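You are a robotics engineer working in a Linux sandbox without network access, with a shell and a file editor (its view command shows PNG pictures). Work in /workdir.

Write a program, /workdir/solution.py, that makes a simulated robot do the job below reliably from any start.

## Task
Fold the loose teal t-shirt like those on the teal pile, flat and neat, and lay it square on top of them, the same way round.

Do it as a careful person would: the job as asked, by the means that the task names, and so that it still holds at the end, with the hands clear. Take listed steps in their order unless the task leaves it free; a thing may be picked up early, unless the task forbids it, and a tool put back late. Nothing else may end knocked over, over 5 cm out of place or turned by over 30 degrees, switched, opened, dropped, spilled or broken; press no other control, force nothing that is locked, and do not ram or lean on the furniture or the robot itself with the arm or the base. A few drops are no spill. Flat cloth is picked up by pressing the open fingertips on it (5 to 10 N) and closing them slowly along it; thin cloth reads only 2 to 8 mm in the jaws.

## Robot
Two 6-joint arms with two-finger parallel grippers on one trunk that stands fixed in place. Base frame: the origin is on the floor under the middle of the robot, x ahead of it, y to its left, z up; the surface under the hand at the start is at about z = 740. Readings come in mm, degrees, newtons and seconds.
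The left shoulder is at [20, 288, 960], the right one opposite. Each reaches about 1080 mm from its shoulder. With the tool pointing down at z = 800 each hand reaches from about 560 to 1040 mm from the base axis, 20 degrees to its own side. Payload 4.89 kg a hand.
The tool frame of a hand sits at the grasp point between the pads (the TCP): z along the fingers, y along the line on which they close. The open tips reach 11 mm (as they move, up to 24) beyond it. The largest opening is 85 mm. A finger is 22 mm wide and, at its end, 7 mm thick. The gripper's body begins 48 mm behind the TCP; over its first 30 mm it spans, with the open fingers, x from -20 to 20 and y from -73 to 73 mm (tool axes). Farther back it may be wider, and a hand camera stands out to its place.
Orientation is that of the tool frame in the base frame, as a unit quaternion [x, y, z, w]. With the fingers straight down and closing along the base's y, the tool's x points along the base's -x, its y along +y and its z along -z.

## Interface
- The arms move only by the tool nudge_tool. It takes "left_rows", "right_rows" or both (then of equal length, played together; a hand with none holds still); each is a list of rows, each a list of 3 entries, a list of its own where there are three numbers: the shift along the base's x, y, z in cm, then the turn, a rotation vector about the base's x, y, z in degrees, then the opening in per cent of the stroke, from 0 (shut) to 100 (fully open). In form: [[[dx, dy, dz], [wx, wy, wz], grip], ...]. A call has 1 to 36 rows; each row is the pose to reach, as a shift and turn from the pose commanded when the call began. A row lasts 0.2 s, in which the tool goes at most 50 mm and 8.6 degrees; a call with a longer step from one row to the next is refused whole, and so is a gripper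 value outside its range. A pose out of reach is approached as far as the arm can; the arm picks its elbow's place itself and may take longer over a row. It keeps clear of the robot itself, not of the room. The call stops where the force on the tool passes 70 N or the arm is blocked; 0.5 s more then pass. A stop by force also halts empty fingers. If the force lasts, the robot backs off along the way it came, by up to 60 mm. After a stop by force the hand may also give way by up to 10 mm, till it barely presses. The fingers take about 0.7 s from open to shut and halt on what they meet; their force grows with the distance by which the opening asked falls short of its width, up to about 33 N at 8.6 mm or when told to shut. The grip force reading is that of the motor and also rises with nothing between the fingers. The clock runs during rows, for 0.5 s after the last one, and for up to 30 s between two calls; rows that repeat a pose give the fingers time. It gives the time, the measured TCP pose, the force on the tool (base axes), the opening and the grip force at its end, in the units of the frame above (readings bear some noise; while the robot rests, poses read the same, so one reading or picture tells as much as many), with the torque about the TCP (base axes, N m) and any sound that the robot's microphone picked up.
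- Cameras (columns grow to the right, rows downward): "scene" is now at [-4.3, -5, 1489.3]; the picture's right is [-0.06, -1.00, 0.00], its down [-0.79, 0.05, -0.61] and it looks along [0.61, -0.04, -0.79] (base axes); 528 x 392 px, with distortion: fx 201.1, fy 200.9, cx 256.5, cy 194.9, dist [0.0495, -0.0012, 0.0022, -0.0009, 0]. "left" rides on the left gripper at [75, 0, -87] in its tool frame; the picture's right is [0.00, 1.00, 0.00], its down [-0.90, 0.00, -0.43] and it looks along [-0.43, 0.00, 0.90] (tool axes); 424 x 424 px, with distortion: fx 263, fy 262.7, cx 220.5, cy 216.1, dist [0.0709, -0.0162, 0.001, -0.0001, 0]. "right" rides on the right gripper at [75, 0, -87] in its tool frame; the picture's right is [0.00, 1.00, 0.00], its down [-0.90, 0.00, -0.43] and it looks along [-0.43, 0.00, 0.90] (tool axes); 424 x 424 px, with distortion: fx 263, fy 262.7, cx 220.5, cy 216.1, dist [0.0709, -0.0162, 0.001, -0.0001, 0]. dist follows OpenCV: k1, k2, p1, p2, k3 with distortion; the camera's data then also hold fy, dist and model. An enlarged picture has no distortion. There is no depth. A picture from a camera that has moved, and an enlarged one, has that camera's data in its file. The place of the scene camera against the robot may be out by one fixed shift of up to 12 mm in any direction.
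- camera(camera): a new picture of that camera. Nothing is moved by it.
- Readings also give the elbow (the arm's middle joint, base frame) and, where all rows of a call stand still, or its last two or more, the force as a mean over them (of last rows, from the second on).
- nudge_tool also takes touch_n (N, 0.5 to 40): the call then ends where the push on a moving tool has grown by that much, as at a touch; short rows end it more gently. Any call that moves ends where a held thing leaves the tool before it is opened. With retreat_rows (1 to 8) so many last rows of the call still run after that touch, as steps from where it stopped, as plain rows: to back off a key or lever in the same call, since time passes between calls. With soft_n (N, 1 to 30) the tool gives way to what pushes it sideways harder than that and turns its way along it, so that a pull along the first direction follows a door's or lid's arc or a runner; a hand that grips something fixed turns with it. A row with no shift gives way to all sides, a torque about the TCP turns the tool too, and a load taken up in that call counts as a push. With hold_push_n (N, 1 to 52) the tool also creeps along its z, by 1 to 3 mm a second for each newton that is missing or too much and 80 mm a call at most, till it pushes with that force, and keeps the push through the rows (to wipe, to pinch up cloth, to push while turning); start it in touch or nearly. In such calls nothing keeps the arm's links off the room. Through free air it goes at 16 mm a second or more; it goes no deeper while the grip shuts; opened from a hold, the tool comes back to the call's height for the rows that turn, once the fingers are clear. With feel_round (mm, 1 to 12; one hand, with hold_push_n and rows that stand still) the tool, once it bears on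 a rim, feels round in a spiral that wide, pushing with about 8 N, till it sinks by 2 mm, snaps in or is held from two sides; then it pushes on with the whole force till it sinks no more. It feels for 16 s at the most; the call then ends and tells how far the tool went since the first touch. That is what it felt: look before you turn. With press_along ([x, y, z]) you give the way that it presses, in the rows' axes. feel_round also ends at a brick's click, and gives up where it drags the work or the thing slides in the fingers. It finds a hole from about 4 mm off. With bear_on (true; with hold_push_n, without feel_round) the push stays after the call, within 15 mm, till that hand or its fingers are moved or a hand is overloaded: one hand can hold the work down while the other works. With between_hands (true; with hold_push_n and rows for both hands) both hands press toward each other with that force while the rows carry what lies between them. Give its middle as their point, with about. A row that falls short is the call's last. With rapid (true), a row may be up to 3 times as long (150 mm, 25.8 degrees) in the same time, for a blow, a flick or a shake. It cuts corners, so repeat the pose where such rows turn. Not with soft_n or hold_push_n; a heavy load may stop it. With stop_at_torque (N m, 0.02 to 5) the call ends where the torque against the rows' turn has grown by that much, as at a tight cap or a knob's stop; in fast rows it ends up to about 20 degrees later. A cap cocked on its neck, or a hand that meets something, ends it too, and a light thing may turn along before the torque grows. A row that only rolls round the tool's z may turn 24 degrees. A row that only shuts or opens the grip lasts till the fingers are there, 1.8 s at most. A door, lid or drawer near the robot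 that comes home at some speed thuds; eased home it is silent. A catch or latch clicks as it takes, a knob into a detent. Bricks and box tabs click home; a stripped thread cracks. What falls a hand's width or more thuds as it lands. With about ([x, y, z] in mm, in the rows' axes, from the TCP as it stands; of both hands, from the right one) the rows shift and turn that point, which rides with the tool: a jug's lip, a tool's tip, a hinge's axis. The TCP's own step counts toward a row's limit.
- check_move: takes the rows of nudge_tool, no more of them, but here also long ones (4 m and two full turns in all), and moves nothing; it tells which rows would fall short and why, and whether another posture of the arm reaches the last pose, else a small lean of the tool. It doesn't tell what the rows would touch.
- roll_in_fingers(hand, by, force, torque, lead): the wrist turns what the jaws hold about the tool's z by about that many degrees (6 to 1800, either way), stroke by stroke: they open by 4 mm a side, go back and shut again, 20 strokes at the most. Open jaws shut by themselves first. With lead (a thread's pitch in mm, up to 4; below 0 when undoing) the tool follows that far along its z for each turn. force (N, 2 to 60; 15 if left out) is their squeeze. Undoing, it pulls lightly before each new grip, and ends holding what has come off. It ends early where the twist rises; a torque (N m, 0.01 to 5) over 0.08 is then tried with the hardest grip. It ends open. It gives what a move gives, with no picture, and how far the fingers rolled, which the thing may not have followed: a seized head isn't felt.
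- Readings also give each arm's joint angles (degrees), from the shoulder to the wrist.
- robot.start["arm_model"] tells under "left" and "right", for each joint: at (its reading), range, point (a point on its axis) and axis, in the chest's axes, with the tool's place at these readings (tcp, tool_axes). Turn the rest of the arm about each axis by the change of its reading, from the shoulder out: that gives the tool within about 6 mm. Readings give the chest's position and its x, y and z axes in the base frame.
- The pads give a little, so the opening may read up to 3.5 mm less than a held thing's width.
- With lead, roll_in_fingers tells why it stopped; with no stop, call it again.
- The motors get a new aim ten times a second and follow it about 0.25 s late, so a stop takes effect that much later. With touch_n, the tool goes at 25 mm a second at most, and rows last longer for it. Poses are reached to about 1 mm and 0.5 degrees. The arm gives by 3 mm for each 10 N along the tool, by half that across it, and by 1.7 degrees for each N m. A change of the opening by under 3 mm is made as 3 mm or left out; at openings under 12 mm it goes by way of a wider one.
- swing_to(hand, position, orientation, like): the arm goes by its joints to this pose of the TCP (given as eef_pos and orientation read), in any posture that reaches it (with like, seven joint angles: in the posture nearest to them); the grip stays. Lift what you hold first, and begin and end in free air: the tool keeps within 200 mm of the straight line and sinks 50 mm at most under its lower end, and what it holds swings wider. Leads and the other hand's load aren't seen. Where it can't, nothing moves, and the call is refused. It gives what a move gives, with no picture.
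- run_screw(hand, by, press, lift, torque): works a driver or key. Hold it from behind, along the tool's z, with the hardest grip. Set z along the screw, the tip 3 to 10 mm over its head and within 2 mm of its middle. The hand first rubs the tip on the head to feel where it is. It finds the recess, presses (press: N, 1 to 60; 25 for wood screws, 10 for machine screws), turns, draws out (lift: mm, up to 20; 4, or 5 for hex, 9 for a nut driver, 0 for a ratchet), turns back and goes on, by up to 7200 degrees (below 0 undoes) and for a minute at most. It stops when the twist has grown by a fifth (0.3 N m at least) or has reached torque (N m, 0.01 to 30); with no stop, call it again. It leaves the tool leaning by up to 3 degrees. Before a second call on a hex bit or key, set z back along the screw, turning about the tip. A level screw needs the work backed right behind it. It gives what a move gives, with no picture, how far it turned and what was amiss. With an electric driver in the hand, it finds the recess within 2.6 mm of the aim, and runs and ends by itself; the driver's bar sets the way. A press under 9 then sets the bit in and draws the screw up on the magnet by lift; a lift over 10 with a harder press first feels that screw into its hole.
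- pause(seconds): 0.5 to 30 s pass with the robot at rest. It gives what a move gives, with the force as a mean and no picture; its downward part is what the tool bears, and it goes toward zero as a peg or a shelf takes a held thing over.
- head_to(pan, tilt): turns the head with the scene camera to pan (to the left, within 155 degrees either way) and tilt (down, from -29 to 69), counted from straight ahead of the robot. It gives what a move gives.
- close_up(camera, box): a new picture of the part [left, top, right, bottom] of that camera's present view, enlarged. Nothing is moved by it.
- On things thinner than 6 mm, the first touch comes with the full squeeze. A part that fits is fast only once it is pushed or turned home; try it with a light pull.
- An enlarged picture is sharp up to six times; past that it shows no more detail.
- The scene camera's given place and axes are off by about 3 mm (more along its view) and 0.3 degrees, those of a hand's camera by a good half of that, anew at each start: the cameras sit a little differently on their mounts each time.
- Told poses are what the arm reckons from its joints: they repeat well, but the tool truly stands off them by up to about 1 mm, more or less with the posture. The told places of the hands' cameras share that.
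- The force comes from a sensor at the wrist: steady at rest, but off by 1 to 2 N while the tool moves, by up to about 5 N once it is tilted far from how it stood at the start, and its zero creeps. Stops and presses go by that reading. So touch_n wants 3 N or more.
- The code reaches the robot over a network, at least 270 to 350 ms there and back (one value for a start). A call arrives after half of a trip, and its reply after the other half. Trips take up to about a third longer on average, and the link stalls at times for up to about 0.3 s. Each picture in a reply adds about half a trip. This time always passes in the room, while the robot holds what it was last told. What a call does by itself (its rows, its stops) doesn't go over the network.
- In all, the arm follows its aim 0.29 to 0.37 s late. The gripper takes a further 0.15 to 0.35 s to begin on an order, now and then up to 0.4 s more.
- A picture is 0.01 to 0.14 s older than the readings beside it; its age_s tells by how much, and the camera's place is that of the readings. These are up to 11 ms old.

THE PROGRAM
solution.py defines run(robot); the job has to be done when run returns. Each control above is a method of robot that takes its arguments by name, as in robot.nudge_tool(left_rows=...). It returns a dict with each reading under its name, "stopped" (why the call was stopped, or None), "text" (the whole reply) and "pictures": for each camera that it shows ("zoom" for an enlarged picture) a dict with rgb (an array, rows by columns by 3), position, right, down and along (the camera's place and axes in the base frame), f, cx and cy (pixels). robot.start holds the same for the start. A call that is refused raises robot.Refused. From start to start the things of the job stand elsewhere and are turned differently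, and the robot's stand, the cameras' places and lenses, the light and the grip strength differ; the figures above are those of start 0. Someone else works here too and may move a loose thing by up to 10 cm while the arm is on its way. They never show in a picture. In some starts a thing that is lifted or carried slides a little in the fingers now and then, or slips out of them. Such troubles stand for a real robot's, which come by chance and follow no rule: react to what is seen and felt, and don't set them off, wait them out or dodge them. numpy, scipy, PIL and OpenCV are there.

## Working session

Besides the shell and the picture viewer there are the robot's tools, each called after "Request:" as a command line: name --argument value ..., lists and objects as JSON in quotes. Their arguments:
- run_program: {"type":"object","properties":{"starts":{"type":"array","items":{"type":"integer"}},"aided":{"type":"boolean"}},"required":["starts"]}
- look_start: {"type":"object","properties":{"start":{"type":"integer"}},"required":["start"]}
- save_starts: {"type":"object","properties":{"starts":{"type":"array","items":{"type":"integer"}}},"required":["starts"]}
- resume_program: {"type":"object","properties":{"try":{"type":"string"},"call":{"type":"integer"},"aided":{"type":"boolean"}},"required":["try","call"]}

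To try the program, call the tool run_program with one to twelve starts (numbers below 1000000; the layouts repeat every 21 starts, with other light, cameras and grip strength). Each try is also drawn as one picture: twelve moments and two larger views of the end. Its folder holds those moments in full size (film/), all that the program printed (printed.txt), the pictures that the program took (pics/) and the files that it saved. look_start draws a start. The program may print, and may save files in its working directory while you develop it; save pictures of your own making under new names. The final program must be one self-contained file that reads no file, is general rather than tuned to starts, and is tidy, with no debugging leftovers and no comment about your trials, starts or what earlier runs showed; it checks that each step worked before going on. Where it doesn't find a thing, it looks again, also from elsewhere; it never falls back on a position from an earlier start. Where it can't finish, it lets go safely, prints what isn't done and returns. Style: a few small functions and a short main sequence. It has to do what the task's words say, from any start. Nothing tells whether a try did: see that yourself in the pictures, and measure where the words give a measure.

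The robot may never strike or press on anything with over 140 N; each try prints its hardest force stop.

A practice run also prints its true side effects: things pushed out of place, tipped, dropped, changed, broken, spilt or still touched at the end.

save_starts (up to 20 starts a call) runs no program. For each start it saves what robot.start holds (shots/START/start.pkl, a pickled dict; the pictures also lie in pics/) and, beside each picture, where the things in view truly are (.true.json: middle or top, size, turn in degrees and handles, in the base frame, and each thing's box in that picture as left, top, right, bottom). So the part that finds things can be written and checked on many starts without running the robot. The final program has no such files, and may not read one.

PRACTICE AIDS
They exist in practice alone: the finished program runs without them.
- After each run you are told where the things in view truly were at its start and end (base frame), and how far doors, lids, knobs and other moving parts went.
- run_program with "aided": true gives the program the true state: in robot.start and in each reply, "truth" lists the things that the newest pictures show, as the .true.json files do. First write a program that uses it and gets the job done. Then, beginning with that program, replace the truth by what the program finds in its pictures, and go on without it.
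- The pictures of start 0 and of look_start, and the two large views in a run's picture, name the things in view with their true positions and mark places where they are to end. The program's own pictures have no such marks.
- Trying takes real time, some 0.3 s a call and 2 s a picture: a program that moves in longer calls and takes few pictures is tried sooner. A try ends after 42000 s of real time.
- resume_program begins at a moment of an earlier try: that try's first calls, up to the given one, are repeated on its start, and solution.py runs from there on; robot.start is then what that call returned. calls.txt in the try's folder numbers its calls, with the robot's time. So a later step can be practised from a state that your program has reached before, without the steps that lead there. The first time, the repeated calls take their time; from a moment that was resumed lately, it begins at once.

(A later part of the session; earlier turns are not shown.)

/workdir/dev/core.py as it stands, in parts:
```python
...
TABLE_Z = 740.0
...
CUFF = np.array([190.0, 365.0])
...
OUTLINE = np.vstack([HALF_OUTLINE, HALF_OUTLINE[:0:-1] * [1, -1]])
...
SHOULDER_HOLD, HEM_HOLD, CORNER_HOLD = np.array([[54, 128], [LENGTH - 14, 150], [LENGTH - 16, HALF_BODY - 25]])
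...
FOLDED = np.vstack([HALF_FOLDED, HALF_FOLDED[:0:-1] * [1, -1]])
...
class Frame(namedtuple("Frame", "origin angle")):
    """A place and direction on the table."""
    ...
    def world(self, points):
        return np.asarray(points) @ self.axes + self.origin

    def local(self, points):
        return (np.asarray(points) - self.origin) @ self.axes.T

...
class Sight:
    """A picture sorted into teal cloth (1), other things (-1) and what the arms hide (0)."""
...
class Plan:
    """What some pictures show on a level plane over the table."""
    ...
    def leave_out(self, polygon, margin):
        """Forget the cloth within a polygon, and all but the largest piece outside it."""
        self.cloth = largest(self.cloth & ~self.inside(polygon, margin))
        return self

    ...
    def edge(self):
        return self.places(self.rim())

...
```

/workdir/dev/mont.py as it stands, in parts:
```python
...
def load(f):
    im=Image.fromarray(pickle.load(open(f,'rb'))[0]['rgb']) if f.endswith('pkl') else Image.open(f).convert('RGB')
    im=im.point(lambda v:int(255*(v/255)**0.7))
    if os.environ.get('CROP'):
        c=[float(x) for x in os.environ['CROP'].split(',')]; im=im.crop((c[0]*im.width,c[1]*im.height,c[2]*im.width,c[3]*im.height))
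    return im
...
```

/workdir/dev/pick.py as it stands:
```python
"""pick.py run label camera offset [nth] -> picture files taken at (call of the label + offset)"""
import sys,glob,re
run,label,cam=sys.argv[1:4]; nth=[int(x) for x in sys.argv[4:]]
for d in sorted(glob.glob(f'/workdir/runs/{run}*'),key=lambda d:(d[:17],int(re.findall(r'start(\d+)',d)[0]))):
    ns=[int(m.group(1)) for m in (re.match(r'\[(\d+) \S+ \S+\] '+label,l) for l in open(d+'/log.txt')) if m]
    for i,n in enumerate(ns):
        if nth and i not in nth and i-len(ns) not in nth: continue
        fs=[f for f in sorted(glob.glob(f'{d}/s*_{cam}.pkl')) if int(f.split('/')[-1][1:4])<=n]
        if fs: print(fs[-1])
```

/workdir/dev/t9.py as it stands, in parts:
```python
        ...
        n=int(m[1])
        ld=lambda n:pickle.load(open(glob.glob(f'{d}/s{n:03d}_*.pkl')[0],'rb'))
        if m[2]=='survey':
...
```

```bash
cd /workdir; sed -n 860,1290p dev/core.py
```

```text
    crease = np.interp(OUTLINE[:, 0], *np.c_[SHOULDER_HOLD, CORNER_HOLD]) + 6
    outline = np.c_[OUTLINE[:, 0], far * np.minimum(OUTLINE[:, 1], crease)]
    first = [let_go(rig, [hem_hand])]
    for attempt in range(3):
        plan = shirt_plan(rig, look(rig, {hem_hand: frame.world([LENGTH - 200, -50 * far])}, first=first), 5)
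        frame, first = plan.fit(outline, frame), []
        misfit = plan.misfit(frame.world(outline), 20)
        trace("spread", frame, misfit, plan=plan, outline=frame.world(outline), truth=True)
        if misfit > 400:
            break
        across = far * HEM_HOLD[1]
        place = frame.world([ends_of_line(plan, frame, across)[1] - 14 - 4 * attempt, across])
        trace("hem", frame.local(place), [sides_at(plan, frame, a).round() for a in (400, 500, 600, 660)])
        if pinch(rig, plan_pinch(rig, {hem_hand: place}, yaw=frame.angle, opening=40)):
            return True
    return False


def lay_out(rig, hem_hand):
    """Lay the shirt, held at both ends of a fold line, toward the robot with that side folded on top; gives its frame."""
    side, front = SIDE[hem_hand], front_line(rig.table)
    span = np.linalg.norm(grip_point(rig.poses["left"]) - grip_point(rig.poses["right"]))
    hands_at = partial(side_poses, rig, hem_hand, span + 12)
    hang_by_side(rig, hands_at(min(front + HANG - 12, 1020, rig.table.far - 50), HANG))
    rig.move(raised(rig.poses, -25), hands_at(front + 20, 45, 25), hands_at(front, 34, 25), speed=200)
    frame = Frame(np.array([front + FOLD - 25, free_middle(rig) - side * LENGTH / 2]), side * (90 - bearing(HEM_HOLD - SHOULDER_HOLD)))
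    trace("laid", frame, span, rig=rig, truth=True)
    return frame


# ---------------------------------------------------------------- folding

def look_at_shirt(rig, frame):
    """Let the shirt go and look at both its ends."""
    ends = sorted((frame.world([along, 0]) + [25, 0] for along in (140, LENGTH - 140)), key=lambda p: -p[1])
    return shirt_plan(rig, look(rig, dict(zip(SIDE, ends)), first=[let_go(rig, SIDE)]), 5)


def pinch_places(rig, places, least=1.0, **wishes):
    """Pinch a place with each hand, pressing harder if they catch too little; tell whether both hold cloth."""
    poses = plan_pinch(rig, places, **wishes)
    return pinch(rig, poses, least=least) or pinch(rig, poses, press=10)


def ends_of_line(plan, frame, across):
    """Where the cloth begins and ends along a line of a frame."""
    along, aside = frame.local(plan.places(plan.cloth)).T
    along = along[abs(aside - across) < 6]
    if not len(along):
        raise Trouble("the shirt does not lie as expected")
    return np.array([along.min(), along.max()])


def sides_at(plan, frame, along):
    """Where the cloth begins and ends across a frame."""
    return ends_of_line(plan, Frame(frame.origin, frame.angle + 90), -along)


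def by_side(places):
    """Two places, each given to the hand on its side."""
    return dict(zip(SIDE, sorted(places, key=lambda place: -place[1])))


def lay_again(rig, plan, frame):
    """Lift the shirt by both ends of its far fold line and lay it out on its other face; gives its frame."""
    far = np.sign(frame.axes[1, 0])
    top, bottom = far * SHOULDER_HOLD[1], far * HEM_HOLD[1]
    points = (ends_of_line(plan, frame, top)[0] + 15, top), (ends_of_line(plan, frame, bottom)[1] - 14, bottom)
    if pinch_places(rig, by_side(frame.world(points)), yaw=frame.angle, opening=40):
        return lay_out(rig, "left" if far < 0 else "right")
    return frame


def turn_over(rig, line, arch, short, drop, height, drag=0):
    """Carry the pinched cloth over a fold line, whose frame points to the hands; on a slip, lay it back and tell so.

    The hands rise by a share (arch) of their distance from the line, stop short of their mirror image and drop to a
    height over the table. With a drag, the whole shirt is first pulled that far toward the hands.
    """
    starts, pulled, peaks, ends = dict(rig.poses), {}, {}, {}
    pull = pose(drag * unit(line.angle), 0)
    grips = {hand: line.local(grip_point(start)[:2]) for hand, start in starts.items()}
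    landings = {hand: line.world([short + drag - out, across]) for hand, (out, across) in grips.items()}
    for hand in sorted(SIDE, key=lambda h: -np.linalg.norm(landings[h] - shoulder(h)[:2])):
        start, out = starts[hand] + pull, grips[hand][0]
        wanted = pose(landings[hand], TABLE_Z + height, 30 * unit(line.angle), start[5])
        ends[hand] = rig.fitted(hand, wanted, ends.get(OTHER[hand]), GRIP_DEPTH)
        pulled[hand] = start - 0.2 * pull
        peaks[hand] = start + (ends[hand] - start) * out / (2 * out - short) + pose((0, 0), arch * out)
    try:
        rig.move(raised(starts, 12), raised(pulled, 20 + drag / 2), peaks, raised(ends, drop), ends, speed=170)
    except Slip:
        rig.holding.clear()
        halfway = {hand: (starts[hand] + rig.poses[hand]) / 2 for hand in SIDE}
        rig.move(raised(halfway, np.linalg.norm((halfway["left"] - starts["left"])[:2]) / 2), raised(starts, 6), speed=170)
        return False
    trace("flap", shoot=["scene"], rig=rig, truth=True)
    return True


def half_width(along):
    """How far the side folds lie from the middle line: less at the shoulders, which spread when the shirt is carried."""
    return FOLD + 0.022 * (along - CROSS_FOLD)


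def fit_sides(plan, frame, both):
    """The frame of a shirt that has its near side, or both sides, folded in, and the area (cm2) amiss."""
    far, fold = np.sign(frame.axes[1, 0]), half_width(OUTLINE[:, 0])
    outline = np.c_[OUTLINE[:, 0], far * np.clip(OUTLINE[:, 1], -fold, fold if both else None)]
    edge = plan.edge()
    frame = plan.fit(outline, frame, edge=edge if both else edge[far * frame.local(edge)[:, 1] > -90])
    misfit = plan.misfit(frame.world(outline), 20)
    trace("both sides" if both else "one side", frame, misfit, plan=plan, outline=frame.world(outline), truth=True)
    return frame, misfit


def fold_far_side(rig, plan, frame):
    """Fold the far side in, making up for most of what the near fold is off."""
    far = np.sign(frame.axes[1, 0])
    edge = frame.local(plan.edge()) * [1, far]
    cuff, corner = edge[(edge @ unit(92)).argmax()], edge[(edge @ unit(45)).argmax()]
    places = by_side(frame.world(np.array([cuff + [0, -24], corner + [-14, -16]]) * [1, far]))
    alongs = np.linspace(100, LENGTH - 60, 8)
    lacking = half_width(alongs) + [(far * sides_at(plan, frame, along)).min() for along in alongs]
    slope, across = np.polyfit(alongs, half_width(alongs) + np.clip(0.8 * lacking, -12, 12) + 2, 1)
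    trace("near edge", lacking.round(), across, np.degrees(slope))
    line = Frame(frame.world([0, far * across]), frame.angle + far * (90 + np.degrees(slope)))
    if pinch_places(rig, places, yaw=frame.angle, opening=40, slack=90):
        turn_over(rig, line, arch=0.55, short=14, drop=15, height=25)


def fold_in_half(rig, plan, frame):
    """Carry the strip's right end over to the left; gives the fold's frame, pointing to the open end, or None."""
    # The bend takes up some of the upper half, so that half is made the longer for it.
    collar_right = frame.axes[0, 1] > 0
    line = Frame(frame.world([CROSS_FOLD + (22 if collar_right else -22), 0]), frame.angle + 180 * collar_right)
    trace("strip", np.array([sides_at(plan, frame, a) for a in range(80, 700, 100)]).T.round().tolist())
    end = np.mean([ends_of_line(plan, line, across)[1] for across in (-105, 105)]) - 22
    corners = line.world([[end, across] for across in sides_at(plan, line, end - 30) + [30, -30]])
    places = min((dict(zip(SIDE, order)) for order in (corners, corners[::-1])),
                 key=lambda places: max(np.linalg.norm(p - way * line.axes[0] - shoulder(hand)[:2])
                                        for hand, p in places.items() for way in (0, 2 * end - 100)))
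    drag = max(0, line.origin[1] + end - min(rig.table.left + 50, 550))
    trace("half", line, end, drag)
    if (pinch_places(rig, places, 2.5, yaw=line.angle + 90, opening=54, surface=TABLE_Z + 4, slack=90, toe=-6 * line.axes[0])
            and turn_over(rig, line, arch=0.8, short=75, drop=30, height=32, drag=drag)):
        return Frame(line.world([drag, 0]), line.angle + 180)
    return None


def fold_up(rig, frame):
    """Look at the laid-out shirt and make the fold that is due, till it is a packet.

    Gives the last fold's frame and the bearing in which the print will face when the packet hangs by that fold.
    """
    for _ in range(7):
        plan = look_at_shirt(rig, frame)
        strip, amiss = fit_sides(plan, frame, both=True)
        if amiss < 35:
            frame, fold = strip, fold_in_half(rig, plan, strip)
            if fold:
                return fold, wrap(frame.angle)
            continue
        frame, amiss = fit_sides(plan, frame, both=False)
        face_up = area((plan.spots("orange", 0.42) | plan.spots("cream")) & plan.cloth) > 4
        if amiss > (120 if face_up else 50):
            break
        if face_up:
            frame = lay_again(rig, plan, frame)
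        else:
            fold_far_side(rig, plan, frame)
    raise Trouble("the shirt would not lie flat")


# ---------------------------------------------------------------- stacking

def look_at_pile(rig, first):
    """Look for the pile near where it should be and note its place; tell whether it was seen."""
    for shift in ([-20, 0], [-80, 50], [40, 50]):
        rig.move(*first, {**parked("left"), "right": viewpoint("right", rig.pile.origin + shift)})
        seen, first = find_pile(Plan([rig.picture("right")], rig.table, PILE_Z), rig.pile), []
        if seen:
            rig.pile = seen
            return True
    return False


def push_path(table, pile, axis, shift):
    """The right hand's poses for sliding the pile along one of its axes with the open fingers, or None."""
    way = pile.angle + 90 * axis + 180 * (shift < 0)
    face, travel = pile.origin - unit(way) * PILE_SIZE[axis] / 2, abs(shift)
    for gap, tilt, yaw in product((34, 18), range(8, -41, -4), sorted((wrap(way), wrap(way + 180)), key=abs)):
        size = 11 * abs(unit(tilt)).sum()
        stops = (-gap, 120), (-gap, 50), (-gap, 5), (travel, 5), (travel - 30, 5), (travel - 30, 120)
        path = np.array([pose(face + unit(way) * (along - size), TABLE_Z + size + height, tilt * unit(way), yaw, STROKE)
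                         for along, height in stops])
        if allowed("right", path, table).all():
            return [{"right": p} for p in path]
    return None


def slide_pile(rig, goal, axes):
    """Slide the pile to a goal, along one of its axes at a time, looking at it after each push."""
    for axis in axes + axes:
        pile = Frame(rig.pile.origin, goal.angle)
        shift = pile.local(goal.origin)[axis]
        path = abs(shift) > 20 and push_path(rig.table, pile, axis, shift)
        if path:
            trace("push", axis, shift)
            rig.move({**path[0], **parked("left")}, path[1])
            rig.feel(path[2], 12)
            beside = rig.poses["right"][2] < path[2]["right"][2] + 12
            if beside:
                rig.move(path[3], speed=110)
                rig.pile = pile.moved(shift * np.eye(2)[axis])
            look_at_pile(rig, path[4:] if beside else path[:1])
    if distance(rig.pile, goal) > 35:
        raise Trouble("the pile could not be slid into place")


def fold_holds(rig, frame, z, span=HOLD_SPAN, tilts=None, twists=None):
    """Poses that hold the fold with its middle at a frame's origin and the print facing along the frame."""
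    poses = {}
    for hand, side in SIDE.items():
        xy = frame.world([0, side * span / 2])
        heading = bearing(xy - shoulder(hand)[:2]) + 12 * side
        yaw = np.clip(frame.angle + (twists[hand] if twists else -90 * side), heading - 160, heading + 160)
        lean = -side * (tilts[hand] if tilts else 0) * frame.axes[1]
        poses[hand] = rig.fitted(hand, pose(xy, z, lean, yaw), poses.get(OTHER[hand]), GRIP_DEPTH)
    return poses


def laying_frames(pile, offset=(0, 0), swing=0):
    """Where the fold is held as the collar touches the pile, and where it is let go."""
    return pile.moved([190, swing - offset[1] / 2 - 7]), pile.moved([HOLD_DEPTH - 163 - offset[0] / 2, 0])


def can_lay(rig, pile):
    try:
        for frame, z in zip(laying_frames(pile), (CARRY_Z, RELEASE_Z)):
            fold_holds(rig, frame, z)
    except Trouble:
        return False
    return True


def working_place(rig, fold):
    """The nearest place at which both hands reach the whole pile and from which it can be slid back.

    The pile may overhang the table's front edge a little and keeps a gap from the packet; tighter if nothing else is left.
    """
    shifts = sorted(product((0, *range(30, 331, 15)), (0, *range(30, 421, 15))), key=lambda s: sum(s) + 70 * np.count_nonzero(s))
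    for (overhang, gap), (nearer, left) in product(((30, 45), (60, 35), (100, 25)), shifts):
        corner, goal = rig.pile.moved([0, left]), rig.pile.moved([-nearer, left])
        outline = goal.world(FOLDED)
        pushes = [(rig.pile, 1, left), (corner, 0, -nearer), (goal, 0, nearer), (corner, 1, -left)]
        if (outline[:, 0].min() > rig.table.near - overhang and (not left or fold.local(outline)[:, 0].max() < -gap)
                and can_lay(rig, Frame(goal.origin + [15, -20], goal.angle))
                and all(push_path(rig.table, *push) for push in pushes if push[2])):
            return goal
    raise Trouble("the pile is out of both hands' reach")


def bring_pile_near(rig, fold):
    """Let the packet go, note where the pile belongs and, if need be, slide it into both hands' reach."""
    if not look_at_pile(rig, [let_go(rig, SIDE)]):
        raise Trouble("the pile is not in sight")
    rig.home = rig.home or rig.pile
    slide_pile(rig, working_place(rig, fold), (1, 0))


def return_pile(rig):
    if rig.home:
        slide_pile(rig, rig.home, (0, 1))


def look_at_packet(rig, fold):
    """Look at the folded shirt and make sure that it is neat; gives what is seen and the fold's frame."""
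    plan = shirt_plan(rig, look(rig, {"left": fold.world([100, 0])}, 1150, [parked("right")]), 10)
    outline, edge = box(0, 320, 2 * FOLD + 16), plan.edge()
    fold = plan.fit(outline, fold, (60, 40, 25))
    fold = plan.fit(outline, fold, (25, 15, 10, 8), edge[fold.local(edge)[:, 0] < 220])
    trace("packet", fold, plan.misfit(fold.world(outline), 45), plan=plan, outline=fold.world(outline), truth=True)
    if plan.misfit(fold.world(outline), 45) > 40:
        raise Trouble("the shirt did not fold neatly")
    trace("extent", np.array([ends_of_line(plan, fold, a) for a in (-72, 0, 72)]).T.round().tolist(),
          np.array([sides_at(plan, fold, a) for a in (30, 130, 230)]).T.round().tolist())
    return plan, fold


def inward_tilts(poses, frame):
    """How far each tool that holds the fold leans toward its middle."""
    return {hand: -side * poses[hand][3:5] @ frame.axes[1] for hand, side in SIDE.items()}


def take_packet(rig, fold, facing):
    """Pinch the packet's fold, leaning the tools as they will lean over the pile; gives how far its print is off."""
    needed = inward_tilts(fold_holds(rig, laying_frames(rig.pile)[0], CARRY_Z), rig.pile)
    tilts = {hand: np.clip(tilt, 0, 36) for hand, tilt in needed.items()}
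    yaws = {hand: facing - 90 * side for hand, side in SIDE.items()}
    for _ in range(2):
        plan, fold = look_at_packet(rig, fold)
        middle = np.mean([sides_at(plan, fold, along) for along in (40, 80)])
        places = [fold.world([ends_of_line(plan, fold, across)[0] + HOLD_DEPTH, across])
                  for across in (middle - HOLD_SPAN / 2, middle + HOLD_SPAN / 2)]
        places.sort(key=lambda place: -place @ unit(facing + 90))
        if pinch_places(rig, dict(zip(SIDE, places)), 3.0, yaw=yaws, tilt=tilts, opening=2 * HOLD_DEPTH + 24,
                        surface=TABLE_Z + 7, slack=20, flips=(0,), toe=6 * fold.axes[0]):
            due = fold.moved([188, middle])
            seen = print_near(Plan(plan.sights, rig.table, TABLE_Z + 30), due, 45) or due
            trace("print", due.local(seen.origin), wrap(seen.angle - due.angle))
            return due.local(seen.origin)
    raise Trouble("the folded shirt could not be pinched")


def pile_has_moved(rig):
    """Look past the hanging shirt at the pile's print and note it if someone has moved the pile."""
    seen = print_near(Plan([rig.picture("right")], rig.table, PILE_Z), rig.pile, 130)
    trace("over", seen and (rig.pile.local(seen.origin), wrap(seen.angle - rig.pile.angle)), shoot=["scene"], rig=rig, truth=True)
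    if not seen or distance(seen, rig.pile) < 25:
        return False
    rig.home = Frame(rig.home.origin + seen.origin - rig.pile.origin, seen.angle)
    rig.pile = seen
    return True


def lay_on_pile(rig, facing, offset):
    """Lift the shirt by its pinched fold, bring it over the pile's collar end and lay it down toward the robot."""
    points = np.array([grip_point(rig.poses[hand])[:2] for hand in SIDE])
    start, span = Frame(points.mean(0), facing), np.linalg.norm(points[0] - points[1]) + 3
    tilts, twists = inward_tilts(rig.poses, start), {hand: rig.poses[hand][5] - facing for hand in SIDE}

    def between(first, last, share, z):
        frame = Frame(*(a + (b - a) * share for a, b in zip(first, last)))
        return fold_holds(rig, frame, z, span, tilts, twists)

    # Where the left tool has to lean further than it did as it pinched, the hanging shirt swings to the right.
    further = inward_tilts(between(*laying_frames(rig.pile), 0, CARRY_Z), rig.pile)["left"] - tilts["left"]
    swing = 0.6 * np.clip(further, 0, 26)
    trace("swing", further, tilts)
    top, end = laying_frames(rig.pile, offset, swing)
    rig.carried = True
    rig.move(raised(rig.poses, 30), *[between(start, top, share, CARRY_Z) for share in np.linspace(0, 1, 6)], speed=190, rest=3)
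    if pile_has_moved(rig):
        top, end = laying_frames(rig.pile, offset, swing)
        rig.move(between(top, end, 0, CARRY_Z), speed=120, rest=3)
    descent = (0, CARRY_Z - 35), (0.5, (CARRY_Z + RELEASE_Z) / 2 - 12), (1, RELEASE_Z)
    rig.move(*[between(top, end, share, z) for share, z in descent], speed=160)
    trace("down", truth=True)


def check_stack(rig):
    """Let the shirt go and make sure that it lies square on the pile, print up, with nothing sticking out."""
    pile = rig.pile
    sights = look(rig, {"right": pile.origin - [20, 0]}, first=[let_go(rig, SIDE), parked("left")])
    plan = Plan(sights, rig.table, PILE_Z + 12)
    shirt, cloth = print_near(plan, pile, 32), pile.local(plan.places(largest(plan.cloth)))
    trace("stacked", [(pile.local(p.origin), wrap(p.angle - pile.angle)) for p in find_prints(plan)], cloth.min(0), cloth.max(0),
          plan=plan, outline=pile.world(FOLDED), truth=True, shoot=["scene"], rig=rig)
    if not shirt or abs(wrap(shirt.angle - pile.angle)) > 12:
        raise Trouble("the shirt does not lie square on the pile")
    if (abs(cloth) > PILE_SIZE / 2 + 20).any() or (np.ptp(cloth, axis=0) > PILE_SIZE + 25).any():
        raise Trouble("the shirt sticks out over the pile")


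# ---------------------------------------------------------------- the job

def put_down(rig):
    """Lower what the hands hold onto the free part of the table, let it go and draw the hands back."""
    held, rig.holding = rig.holding, set()
    if held:
        x, y = front_line(rig.table) + 250, min(free_middle(rig), rig.table.left - 170)
        over = {hand: pose((x, y + 130 * SIDE[hand] * (len(held) - 1)), 1200) for hand in held}
        with suppress(Trouble, rig.robot.Refused):
            rig.move(lifted(rig, SIDE, 1000), {**parked(*SIDE), **over}, raised(over, -380))
    rig.move(let_go(rig, SIDE, STROKE))
    rig.move(lifted(rig, SIDE, 950), parked(*SIDE))


def open_out(rig):
    """Pick the shirt up and lay it out, going on from one hand whenever the other loses it; gives its frame."""
    pick_up(rig)
    for _ in range(4):
        if len(rig.holding) == 1:
            with suppress(Slip):
                hem_hand, depth = hold_diagonally(rig, *rig.holding)
                take_shoulder(rig, hem_hand, depth)
                if take_hem(rig, hem_hand, lay_away(rig, hem_hand)):
                    return lay_out(rig, hem_hand)
    raise Trouble("the shirt could not be spread out")


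def fold_and_stack(rig):
    fold, facing = fold_up(rig, open_out(rig))
    bring_pile_near(rig, fold)
    lay_on_pile(rig, facing, take_packet(rig, fold, facing))
    check_stack(rig)


def succeeds(step, rig):
    try:
        step(rig)
    except (Trouble, rig.robot.Refused) as trouble:
        trace("TROUBLE", trouble)
        print("Trouble:", trouble)
        return False
    return True


def run(robot):
    rig = Rig(robot)
    for _ in range(ATTEMPTS):
        stacked = succeeds(fold_and_stack, rig)
        if not stacked:
            succeeds(put_down, rig)
        returned = succeeds(return_pile, rig)
        if stacked or rig.readings["clock"] > PATIENCE:
            break
    if not stacked:
        print("Not done: the shirt does not lie neatly folded on the pile.")
    if not returned:
        print("Not done: the pile is not back in its place.")
```

```bash
cd /workdir; ls runs | tail -14; d=runs/014_start287; ls $d | head -30; ls $d/pics | head -8; head -c 1800 $d/calls.txt; echo; cat $d/pics/$(ls $d/pics | grep json | grep -v true | head -1); cat dev/devrun.py; cat dev/meas.py
```

```text
013_start269
013_start272
014_start273
014_start274
014_start275
014_start277
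014_start279
014_start287
014_start288
014_start289
014_start290
014_start291
014_start292
014_start293
calls.txt
film
film.png
log.txt
pics
printed.txt
s002_left.pkl
s003_right.pkl
s006_left.pkl
s010_scene.pkl
s011_right.pkl
s013_right.pkl
s016_right.pkl
s019_scene.pkl
s023_right.pkl
s027_scene.pkl
s031_left.pkl
s035_scene.pkl
s039_left.pkl
s040_right.pkl
s044_scene.pkl
s047_left.pkl
s048_right.pkl
s052_scene.pkl
s055_right.pkl
s060_right.pkl
s065_right.pkl
s067_left.pkl
s071_right.pkl
s072_scene.pkl
000_left.json
000_left.png
000_right.json
000_right.png
000_scene.json
000_scene.png
002_left.json
002_left.png
1 2.2 s nudge_tool
2 2.6 s camera
3 3.2 s camera
4 5.1 s head_to
5 8.0 s nudge_tool
6 8.3 s camera
7 11.2 s nudge_tool
8 13.5 s nudge_tool
9 21.1 s nudge_tool
10 21.4 s camera
11 21.9 s camera
12 23.8 s nudge_tool
13 24.2 s camera
14 26.6 s nudge_tool
15 28.7 s nudge_tool
16 29.1 s camera
17 33.4 s nudge_tool
18 36.5 s nudge_tool
19 36.9 s camera
20 41.6 s nudge_tool
21 43.8 s nudge_tool
22 48.5 s nudge_tool
23 49.0 s camera
24 53.3 s nudge_tool
25 59.5 s nudge_tool
26 64.8 s nudge_tool
27 65.2 s camera
28 71.2 s nudge_tool
29 73.0 s nudge_tool
30 77.6 s nudge_tool
31 78.1 s camera
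32 82.1 s nudge_tool
33 88.4 s nudge_tool
34 93.0 s nudge_tool
35 93.3 s camera
36 98.6 s nudge_tool
37 100.4 s nudge_tool
38 105.2 s nudge_tool
39 105.5 s camera
40 106.1 s camera
41 110.9 s nudge_tool
42 117.1 s nudge_tool
43 122.1 s nudge_tool
44 122.5 s camera
45 124.5 s nudge_tool
46 129.0 s nudge_tool
47 129.5 s camera
48 130.1 s camera
49 135.5 s nudge_tool
50 141.7 s nudge_tool
51 149.4 s nudge_tool
52 149.8 s camera
53 151.8 s nudge_tool
54 158.1 s nudge_tool
55 158.4 s camera
56 165.3 s nudge_tool
57 168.4 s nudge_tool
58 173.0 s nudge_tool
59 177.9 s nudge_tool
60 178.2 s camera
61 182.3 s nudge_tool
62 185.3 s nudge_tool
63 189.4 s nudge_tool
64 193.6 s nudge_tool
65 194.0 s camera
66 198.6 s nudge_tool
67 199.0 s camera
68 205.4 s nudge_tool
69 209.6 s nudge_tool
70 217.5 s nudge_tool
71 217.9 s camera
72 218.5 s camera
73 223.1 s nudge_tool
74 224.8 s nudge_tool
75 231.7 s nudge_tool
76 232.1 s camera
77 232.7 s camera
78 237.2 s nudge_tool
79 243.3 s nudge_tool
80 243.7 s camera
81 246.6 s nudge_tool
82 252.7 s nudge_tool
83 253.1 s camera
84 255.3 s nudge_tool
85 258.9 s nudge_tool
86 259.3 s camera
87 259.9 s camera
88 263.4 s nudge_tool
89 266.2 s nudge_tool
90 270.2 s nudge
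{"position": [397.4, -45.6, 1187.7], "right": [0.0002, 1.0, 0.0019], "down": [0.9031, -0.0009, 0.4295], "along": [0.4295, 0.0016, -0.9031], "f": 263.0, "cx": 220.5, "cy": 216.1, "fy": 262.7, "dist": [0.0709, -0.0162, 0.001, -0.0001, 0], "model": "radial", "age_s": 0.03}"""dev hooks around core"""
import os, time, pickle, traceback, numpy as np, cv2
import core
np.set_printoptions(precision=1, suppress=True, linewidth=200, legacy='1.25')
class Spy:
    def __init__(s,robot):
        s._r=robot; s.cap=9999; s.start=robot.start; s.Refused=robot.Refused; s.n=0; s.truth=robot.start.get('truth'); s.clock=robot.start.get('clock',0); s.t0=time.time()
    def __getattr__(s,name):
        f=getattr(s._r,name)
        def call(**k):
            if s.clock>s.cap: raise SystemError('time cap')
            r=f(**k); s.n+=1
            if 'truth' in r: s.truth=r['truth']
            s.clock=r.get('clock',s.clock)
            return r
        return call
def draw(plan,marks=(),outline=None):
    im=sum(cv2.remap(np.float32(s.picture['rgb']),*core.project(s.picture,plan.points),1)*(w==plan.weights.max(0))[...,None] for s,w in zip(plan.sights,plan.weights))
    im=np.uint8(np.clip(im*1.25,0,255)); im[~plan.cloth&~plan.bare]//=2
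    im=cv2.resize(im,None,fx=2,fy=2); px=lambda p:np.int32(np.round((np.asarray(p)-plan.corner)[...,::-1]/core.CELL*2+.5))
    for p in px(plan.edge())[::2]: im[p[1],p[0]]=(0,255,0)
    if outline is not None: cv2.polylines(im,[px(outline)],True,(255,0,0),1)
    for m,c in zip(marks,[(255,255,0),(255,0,255),(255,255,255),(0,255,255)]*3): cv2.circle(im,tuple(px(m)),3,c,-1)
    return im[::-1,::-1,::-1]
def fmt(x):
    if isinstance(x,core.Frame): return f'Frame({np.round(x.origin)},{x.angle:.1f})'
    if isinstance(x,(float,np.floating)): return f'{x:.2f}'
    return str(x)
def hook(robot,out='.',quiet=False):
    spy=Spy(robot); log=open(f'{out}/log.txt','w'); 
    def say(*a): print(f'[{spy.n} {spy.clock:.0f}s {time.time()-spy.t0:.0f}]',*a,file=log,flush=True)
    def trace(*what,rig=None,reply=None,plan=None,marks=(),outline=None,truth=False,shoot=(),keep=None):
        if reply is not None:
            extra=[l for l in reply['text'].split('\n') if not l.startswith(('clock','left_','right_','chest','head','left joints','right joints'))]
            say('  .',*[f"{h[0]}{np.round(rig.poses[h][:6]).astype(int).tolist()} w{rig.width(h)} F{reply[h+'_force']}" for h in core.SIDE],*(['!!']+extra if extra else [])); return
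        for c in shoot: rig.picture(c)
        say(*map(fmt,what))
        if plan is not None: cv2.imwrite(f"{out}/v{spy.n:03d}_{what[0].replace(' ','_')}.png",draw(plan,marks,outline))
        if truth and spy.truth:
            for t in spy.truth:
                if 'loose' in t['name']: say('    T',{k:(np.array(v).astype(int).tolist() if isinstance(v,list) else v) for k,v in t.items() if k not in('name','box')})
        if keep: pickle.dump(keep,open(f'{out}/{what[0]}.pkl','wb'))
    core.trace=trace
    if not hasattr(core.Rig,'_pic'): core.Rig._pic=core.Rig.picture
    def picture(self,camera):
        s=core.Rig._pic(self,camera)
        if not quiet: pickle.dump((s.picture,dict(self.poses),self.table,spy.truth),open(f'{out}/s{spy.n:03d}_{camera}.pkl','wb'))
        return s
    core.Rig.picture=picture
    spy.say=say
    return spy
def start_no():
    import re
    return int(re.findall(r'start(\d+)',os.getcwd())[-1])
def guarded(spy,f):
    try: f(spy); spy.say('END ok')
    except Exception as e:
        spy.say('END',traceback.format_exc()); print('FAILED',repr(e))
"""meas.py run [nth]: stacked shirt in the pile's frame (picture + numbers)"""
import sys,re,glob,pickle,subprocess,numpy as np,cv2,core,geo,devrun
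from core import *
run=sys.argv[1]; nth=sys.argv[2:] or ['0']; ims=[]
for f in subprocess.run(['python','pick.py',run,'stacked','right',*nth],capture_output=True,text=True).stdout.split():
    p,poses,tab,truth=pickle.load(open(f,'rb')); d=f.rsplit('/',1)[0]; n=int(f.split('/')[-1][1:4])
    tp=[t for t in truth or [] if 'folded' in t['name'] and t['centre'][2]>760]
    if tp: pile=Frame(np.array(tp[0]['centre'][:2]),tp[0]['yaw']+90)
    else:
        l=[l for l in open(d+'/log.txt') if re.match(r'\[\d+ .*\] pile',l) and int(l[1:].split()[0])<=n][-1]
        m=re.findall(r'Frame\(\[(.*?)\],(.*?)\)',l)[-1]; pile=Frame(np.array(m[0].split(),float),float(m[1]))
    s=Sight(p,poses); plan=Plan([s],tab,783); E=pile.local(plan.places(plan.cloth&plan.inside(pile.world(FOLDED),120)))
    sides=[(round(E[abs(E[:,0]-a)<5,1].min()),round(E[abs(E[:,0]-a)<5,1].max())) for a in (-150,-50,50,110)]
    pr=find_prints(Plan([s],tab,797))
    print(d[-8:],'along',E[:,0].min().round(),E[:,0].max().round(),'across',E[:,1].min().round(),E[:,1].max().round(),'size',np.ptp(E,axis=0).round(),sides,[(pile.local(q.origin).round().tolist(),round(wrap(q.angle-pile.angle),1)) for q in pr])
    A,B=np.meshgrid(np.arange(230,-230,-1.),np.arange(195,-195,-1.),indexing='ij'); P=np.dstack([pile.world(np.dstack([A,B])),0*A+785])
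    im=np.uint8(255*(cv2.remap(p['rgb'],*project(p,P),cv2.INTER_CUBIC)/255)**.7); px=lambda a,b:(int(195-b),int(230-a))
    cv2.rectangle(im,px(175,142),px(-184,-142),(255,255,0),1)
    for t in truth or []:
        if 'loose' in t['name']:
            L=lambda q:np.c_[pile.local(np.array(q)[:,:2]),np.array(q)[:,2]].round().astype(int).tolist()
            print('    corners',L(t['corners']),'own',L(t['own_corners']+[t['neck']]),'top',t['top_z'])
            for c in L(t['own_corners']+[t['neck']]): cv2.circle(im,px(*c[:2]),3,(255,0,255),-1)
            for c in L(t['corners']): cv2.circle(im,px(*c[:2]),3,(0,255,0),-1)
    cv2.putText(im,d[-8:],(3,455),0,.5,(255,0,0)); ims.append(im)
c=4 if len(ims)>10 else 5
ims+=[ims[0]*0]*(-len(ims)%c); geo.save('/tmp/a.png',np.vstack([np.hstack(ims[i:i+c]) for i in range(0,len(ims),c)]))
```

```bash
cd /workdir/dev; cat variants.py; cat edit.py; cat m.sh; cat pick.py; cat stages.py
```

```text
import core
from core import *
V={0:"after_diagonal",2:"after_diagonal",4:"after_diagonal",6:"after_lay",19:"relay",18:"relay"}
ORIG={n:getattr(core,n) for n in ("check_stack","hold_diagonally","lay_out")}
def pat(rig,along,z):
    legs=[]
    for i,across in enumerate((87,52,-52,-87)):
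        poses=pinch_poses(rig.table,"right",rig.pile.world([along,across]),rig.pile.angle,70,PILE_Z+z)
        if not len(poses): continue
        p={"right":poses[0]}
        if not i: rig.move(raised(p,70),p,rest=2); legs+=[raised(p,45)]
        else: legs+=[raised(p,45),p,p,raised(p,45)]
    rig.move(*legs,speed=170)
    core.trace("pat",along,z,shoot=["scene"],rig=rig,truth=True)
def use(n):
    drill=V.get(n%21,"")
    for k,f in ORIG.items(): setattr(core,k,f)
    done=[]
    def once(name,after):
        def g(rig,*a):
            r=ORIG[name](rig,*a)
            if not done: done.append(1); r=after(rig,r) or r
            return r
        setattr(core,name,g)
    def fail(rig,r=None): raise core.Trouble("drill")
    def check(rig):
        try: ORIG["check_stack"](rig)
        except core.Trouble as t: core.trace("CHECK",t)
        if not drill:
            pat(rig,-158,13 if n%2 else 17); pat(rig,-133,13 if n%2 else 17)
            try: ORIG["check_stack"](rig)
            except core.Trouble as t: core.trace("CHECK",t)
    core.check_stack=check
    def relay(rig,frame):
        plan=look_at_shirt(rig,frame); frame,_=fit_sides(plan,frame,both=False)
        return lay_again(rig,plan,frame)
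    if drill=="after_diagonal": once("hold_diagonally",fail)
    if drill=="after_lay": once("lay_out",lambda rig,r:(rig.move(core.let_go(rig,core.SIDE)),fail(rig)))
    if drill=="relay": once("lay_out",relay)
import re
class Src:
    def __init__(s,p='/workdir/dev/core.py'): s.p=p; s.s=open(p).read()
    def func(s,name,new):
        m=re.search(r'^def %s\(.*?(?=^(def |class |# ---|[A-Z_]+ = )|\Z)'%name,s.s,re.S|re.M)
        s.s=s.s[:m.start()]+(new.strip('\n')+'\n\n\n' if new.strip() else '')+s.s[m.end():]
    def method(s,name,new):
        m=re.search(r'^    def %s\(.*?\n(?=\n    def |\n    @|\n\n\S)'%name,s.s,re.S|re.M)
        s.s=s.s[:m.start()]+new.strip('\n')+'\n'+s.s[m.end():]
    def sub(s,a,b,n=1):
        assert s.s.count(a)==n,(s.s.count(a),a); s.s=s.s.replace(a,b)
    def save(s): open(s.p,'w').write(s.s.rstrip('\n')+'\n')
(python mock.py 0 1 2 3 4 5 6 7 8 9 > /tmp/m1.txt 2>&1 &  python mock.py 10 11 12 13 14 15 16 17 18 19 > /tmp/m2.txt 2>&1; wait); cat /tmp/m1.txt /tmp/m2.txt
"""pick.py run label camera offset [nth] -> picture files taken at (call of the label + offset)"""
import sys,glob,re
run,label,cam=sys.argv[1:4]; nth=[int(x) for x in sys.argv[4:]]
for d in sorted(glob.glob(f'/workdir/runs/{run}*'),key=lambda d:(d[:17],int(re.findall(r'start(\d+)',d)[0]))):
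    ns=[int(m.group(1)) for m in (re.match(r'\[(\d+) \S+ \S+\] '+label,l) for l in open(d+'/log.txt')) if m]
    for i,n in enumerate(ns):
        if nth and i not in nth and i-len(ns) not in nth: continue
        fs=[f for f in sorted(glob.glob(f'{d}/s*_{cam}.pkl')) if int(f.split('/')[-1][1:4])<=n]
        if fs: print(fs[-1])
"""stages.py run starts...: one side / strip / packet views, cropped round the shirt (last attempt that made a packet)"""
import sys,glob,re,numpy as np,cv2
rows=[]
for n in sys.argv[2:]:
    d=f'/workdir/runs/{sys.argv[1]}_start{n}'; T=open(d+'/log.txt').read()
    near,far,right,left=map(int,re.search(r'near=(\d+), far=(\d+), right=(-?\d+), left=(\d+)',T).groups())
    pk=sorted(glob.glob(d+'/v*_packet.png'))[0]; k=pk.split('/')[-1][:4]
    last=lambda w:[f for f in sorted(glob.glob(d+f'/v*_{w}.png')) if f.split('/')[-1][:4]<=k][-1]
    m=re.findall(r'laid Frame\(\[\s*(\S+)\s+(\S+?)\s*\],(\S+)\)',T[:T.index('] packet')])[-1]; x=float(m[0]); y=float(m[1])+350*np.sign(float(m[2]))
    ims=[]
    for f,(y0,y1) in ((last('one_side'),(400,-400)),(last('both_sides'),(400,-400)),(pk,(440,-60))):
        im=cv2.imread(f); im=cv2.copyMakeBorder(im,200,200,200,200,0); r=lambda X:int((far+60-X)*.8)+200; c=lambda Y:int((left+130-Y)*.8)+200
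        im=im[r(x+270):r(x-170),c(y+y0):c(y+y1)]; g=np.float32(im); ims.append(np.uint8(np.clip((g/np.median(g[...,1]))**1.3*125,0,255)))
    row=np.hstack(ims); cv2.putText(row,n,(3,15),0,.5,(0,0,255)); rows.append(row)
w=min(r.shape[1] for r in rows); cv2.imwrite('/tmp/a.png',np.vstack([r[:,:w] for r in rows]))
```

```bash
cd /workdir/dev; cat > t15.py <<'E'
import glob,re,pickle,numpy as np,core,cv2,devrun
from core import *
ims=[]
for d in sorted(glob.glob('/workdir/runs/01[234]_*')):
    L=open(d+'/log.txt').read().split('\n'); pile=None
    for i,l in enumerate(L):
        if re.match(r'\[\d+ .*\] pile Frame',l):
            m=re.findall(r'Frame\(\[(.*?)\],(.*?)\)',l)[-1]; pile=Frame(np.array(m[0].split(),float),float(m[1]))
        if re.match(r'\[\d+ .*\] cuff',l):
            n=int(l[1:].split()[0]); m=re.findall(r'Frame\(\[(.*?)\],(.*?)\)',l)[-1]; fr=Frame(np.array(m[0].split(),float),float(m[1]))
            f=glob.glob(f'{d}/s{n:03d}_*.pkl')[0]; p,poses,tab,truth=pickle.load(open(f,'rb'))
            plan=Plan([Sight(p,poses)],tab,TABLE_Z+4).leave_out(pile.world(FOLDED),15)
            side=np.sign(fr.angle); place=fr.world(SHOULDER_HOLD*[1,-side])
            e=plan.edge(); 
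            loc=fr.local(e)*[1,-side]
            S=np.vstack([np.linspace(a,b,60) for a,b in zip(OUTLINE,np.roll(OUTLINE,-1,0))])
            off=cKDTree(S).query(loc)[0]
            cuff=fr.world(CUFF*[1,-side])
            sel=e[:,0]>cuff[0]-230
            near=np.linalg.norm(e-place,axis=1)<90
            nxt=[x for x in L[i:] if re.match(r'\[\d+ .*\] (spread|TROUBLE)',x)]
            print(d[-12:],n,'ang',round(abs(fr.angle)),'share',round((off[sel]<10).mean(),2),'near',near.sum(),round(np.median(off[near]),1) if near.any() else None,'edge dist',round(np.linalg.norm(e-place,axis=1).min()),nxt[0].split('] ',1)[1][-28:] if nxt else '')
E
python t15.py; python meas.py 014 2>&1 | cut -c1-260
```

```text
012_start231 23 ang 128 share 0.89 near 73 3.7 edge dist 11 ame([ 739. -345.],96.3) 0.12
012_start233 23 ang 131 share 0.84 near 72 2.9 edge dist 12 ame([ 721. -132.],95.6) 1.94
012_start234 59 ang 137 share 1.0 near 74 2.7 edge dist 10 ame([ 732. -198.],95.8) 1.62
012_start235 23 ang 132 share 0.86 near 72 3.5 edge dist 9 ame([ 728. -268.],96.0) 0.00
012_start237 23 ang 128 share 0.87 near 70 3.7 edge dist 9 ame([ 736. -316.],96.7) 0.00
012_start237 104 ang 137 share 0.83 near 73 2.4 edge dist 12 
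012_start238 23 ang 128 share 0.8 near 70 3.6 edge dist 12 ame([ 738. -282.],96.7) 3.12
012_start240 23 ang 133 share 0.85 near 71 3.8 edge dist 9 ame([ 821. -351.],96.3) 1.69
012_start241 23 ang 135 share 0.84 near 74 4.1 edge dist 10 ame([ 732. -424.],96.3) 0.06
012_start244 23 ang 128 share 0.88 near 74 3.4 edge dist 11 ame([ 782. -242.],95.8) 0.00
012_start248 24 ang 123 share 0.89 near 72 4.2 edge dist 14 ame([ 725. -566.],95.5) 0.94
012_start249 31 ang 133 share 0.85 near 73 3.3 edge dist 10 ame([ 724. -233.],96.0) 0.00
012_start250 109 ang 132 share 0.85 near 73 2.7 edge dist 11 me([730. 523.],-97.6) 196.38
013_start252 23 ang 131 share 0.87 near 72 3.6 edge dist 9 ame([ 735. -342.],96.8) 0.56
013_start253 23 ang 132 share 0.86 near 73 4.0 edge dist 8 ame([ 730. -463.],96.4) 0.00
013_start255 23 ang 134 share 0.86 near 74 4.6 edge dist 8 ame([ 722. -203.],95.1) 8.88
013_start257 23 ang 128 share 0.85 near 72 2.9 edge dist 11 ame([ 729. -379.],96.1) 7.62
013_start260 23 ang 130 share 0.88 near 72 4.6 edge dist 8 ame([ 847. -349.],96.8) 2.00
013_start263 23 ang 133 share 0.86 near 72 3.1 edge dist 11 ame([ 733. -382.],96.3) 0.00
013_start264 23 ang 134 share 0.86 near 73 4.4 edge dist 9 ame([ 724. -335.],95.5) 2.00
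013_start266 23 ang 128 share 0.87 near 69 3.2 edge dist 10 ame([ 780. -528.],96.3) 0.00
013_start266 95 ang 139 share 0.82 near 72 1.5 edge dist 16 
013_start267 23 ang 123 share 0.76 near 71 6.5 edge dist 15 ame([ 729. -224.],96.6) 9.25
013_start268 23 ang 134 share 0.84 near 73 4.6 edge dist 8 ame([ 780. -306.],96.4) 0.00
013_start268 89 ang 129 share 0.95 near 74 3.8 edge dist 17 rame([779. 476.],-97.1) 3.38
013_start269 23 ang 133 share 0.86 near 74 3.0 edge dist 9 ame([ 726. -573.],95.7) 0.50
013_start272 23 ang 135 share 0.82 near 73 3.5 edge dist 10 ame([ 732. -152.],96.5) 8.25
014_start273 46 ang 123 share 0.62 near 62 2.7 edge dist 18 me([ 704. -366.],94.8) 48.81
014_start273 126 ang 119 share 0.75 near 49 2.0 edge dist 14 
014_start274 23 ang 134 share 0.85 near 72 3.9 edge dist 9 ame([ 727. -466.],95.8) 0.62
014_start275 72 ang 118 share 0.82 near 37 3.3 edge dist 19 me([ 729. -123.],95.7) 33.81
014_start277 60 ang 134 share 0.97 near 73 1.9 edge dist 12 rame([724. 505.],-95.6) 6.88
014_start277 117 ang 144 share 0.17 near 49 60.8 edge dist 49  shoulder could not be taken
014_start277 123 ang 149 share 0.21 near 48 65.1 edge dist 56  shoulder could not be taken
014_start277 129 ang 149 share 0.21 near 45 65.8 edge dist 56  shoulder could not be taken
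014_start279 23 ang 134 share 0.86 near 73 3.6 edge dist 9 ame([ 742. -318.],97.0) 0.00
014_start279 92 ang 139 share 0.81 near 73 3.9 edge dist 10 e([ 734. -297.],95.1) 926.44
014_start287 23 ang 133 share 0.85 near 73 3.6 edge dist 9 ame([ 780. -544.],96.1) 5.19
014_start288 23 ang 132 share 0.85 near 72 4.0 edge dist 10 ame([ 723. -213.],96.0) 0.12
014_start289 23 ang 128 share 0.89 near 73 3.4 edge dist 10 ame([ 786. -309.],97.2) 9.88
014_start290 23 ang 135 share 0.85 near 73 4.2 edge dist 9 ame([ 726. -561.],95.3) 0.06
014_start291 23 ang 133 share 0.84 near 73 3.1 edge dist 10 me([ 726. -235.],96.6) 17.06
014_start292 23 ang 133 share 0.85 near 72 4.5 edge dist 8 ame([ 725. -245.],95.9) 0.38
014_start293 23 ang 131 share 0.85 near 73 3.2 edge dist 11 ame([ 734. -160.],97.0) 6.12
start274 along -181.0 190.0 across -138.0 158.0 size [370. 296.] [(-134, 139), (-134, 141), (-136, 149), (-137, 158)] [([12.0, 0.0], 5.4)]
    corners [[-171, -123, 791], [167, -114, 792], [144, 150, 787], [-159, 137, 805]] own [[131, 66, 794], [113, -48, 799], [60, -74, 795], [76, 4, 784], [174, -2, 781]] top 818.0
start275 along -183.0 187.0 across -145.0 141.0 size [370. 286.] [(-133, 136), (-136, 130), (-143, 135), (-137, 139)] [([20.0, 10.0], 1.0)]
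    corners [[-181, -123, 804], [168, -125, 793], [169, 137, 779], [-168, 125, 799]] own [[126, 1, 788], [91, -71, 799], [64, -109, 789], [77, -62, 801], [176, 5, 781]] top 816.0
start287 along -198.0 189.0 across -162.0 144.0 size [387. 307.] [(-146, 130), (-157, 132), (-157, 138), (-153, 144)] [([20.0, -6.0], 3.4)]
    corners [[-194, -136, 797], [160, -150, 789], [157, 145, 774], [-164, 130, 792]] own [[101, 6, 781], [66, -84, 788], [53, -48, 784], [79, -20, 788], [174, -12, 781]] top 819.0
start288 along -184.0 179.0 across -149.0 147.0 size [363. 296.] [(-133, 129), (-139, 136), (-146, 146), (-148, 147)] [([11.0, -7.0], -3.3)]
    corners [[-182, -126, 802], [155, -144, 789], [150, 143, 780], [-165, 131, 803]] own [[111, 10, 803], [91, -45, 797], [54, -58, 789], [98, 11, 800], [163, -12, 781]] top 817.0
start289 along -194.0 177.0 across -147.0 140.0 size [371. 287.] [(-141, 132), (-145, 133), (-144, 135), (-146, 140)] [([6.0, -12.0], 0.9)]
    corners [[-170, 126, 808], [-191, -128, 799], [152, -144, 787], [151, 139, 779]] own [[114, 15, 793], [73, -62, 793], [60, -76, 798], [77, -44, 803], [165, -14, 781]] top 819.0
start290 along -202.0 185.0 across -134.0 144.0 size [388. 278.] [(-131, 133), (-130, 140), (-133, 143), (-134, 138)] [([12.0, 8.0], -2.6)]
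    corners [[-197, 128, 795], [-194, -126, 787], [159, -123, 795], [164, 129, 799]] own [[66, 56, 794], [69, -47, 788], [75, -37, 787], [86, 24, 800], [167, 6, 781]] top 824.0
start291 along -177.0 189.0 across -155.0 149.0 size [366. 304.] [(-138, 139), (-148, 140), (-153, 147), (-155, 148)] [([14.0, 2.0], 8.1)]
    corners [[-165, 123, 797], [-162, -135, 796], [164, -138, 801], [140, 144, 775]] own [[139, 52, 786], [113, -72, 797], [37, -105, 793], [62, 4, 784], [170, -2, 781]] top 817.0
start292 along -177.0 191.0 across -156.0 142.0 size [369. 298.] [(-131, 139), (-144, 142), (-149, 137), (-156, 135)] [([21.0, 5.0], 1.6)]
    corners [[-172, -113, 791], [162, -141, 787], [164, 102, 784], [-162, 131, 795]] own [[119, 39, 795], [107, -87, 785], [75, -88, 792], [72, 10, 784], [178, 5, 781]] top 823.0
start293 along -186.0 187.0 across -143.0 151.0 size [373. 294.] [(-135, 136), (-139, 137), (-140, 144), (-143, 151)] [([23.0, -3.0], -0.4)]
    corners [[-174, 128, 809], [-184, -132, 790], [167, -136, 787], [159, 150, 785]] own [[105, 46, 798], [72, -49, 787], [82, -56, 797], [96, 3, 803], [175, -4, 781]] top 817.0
```

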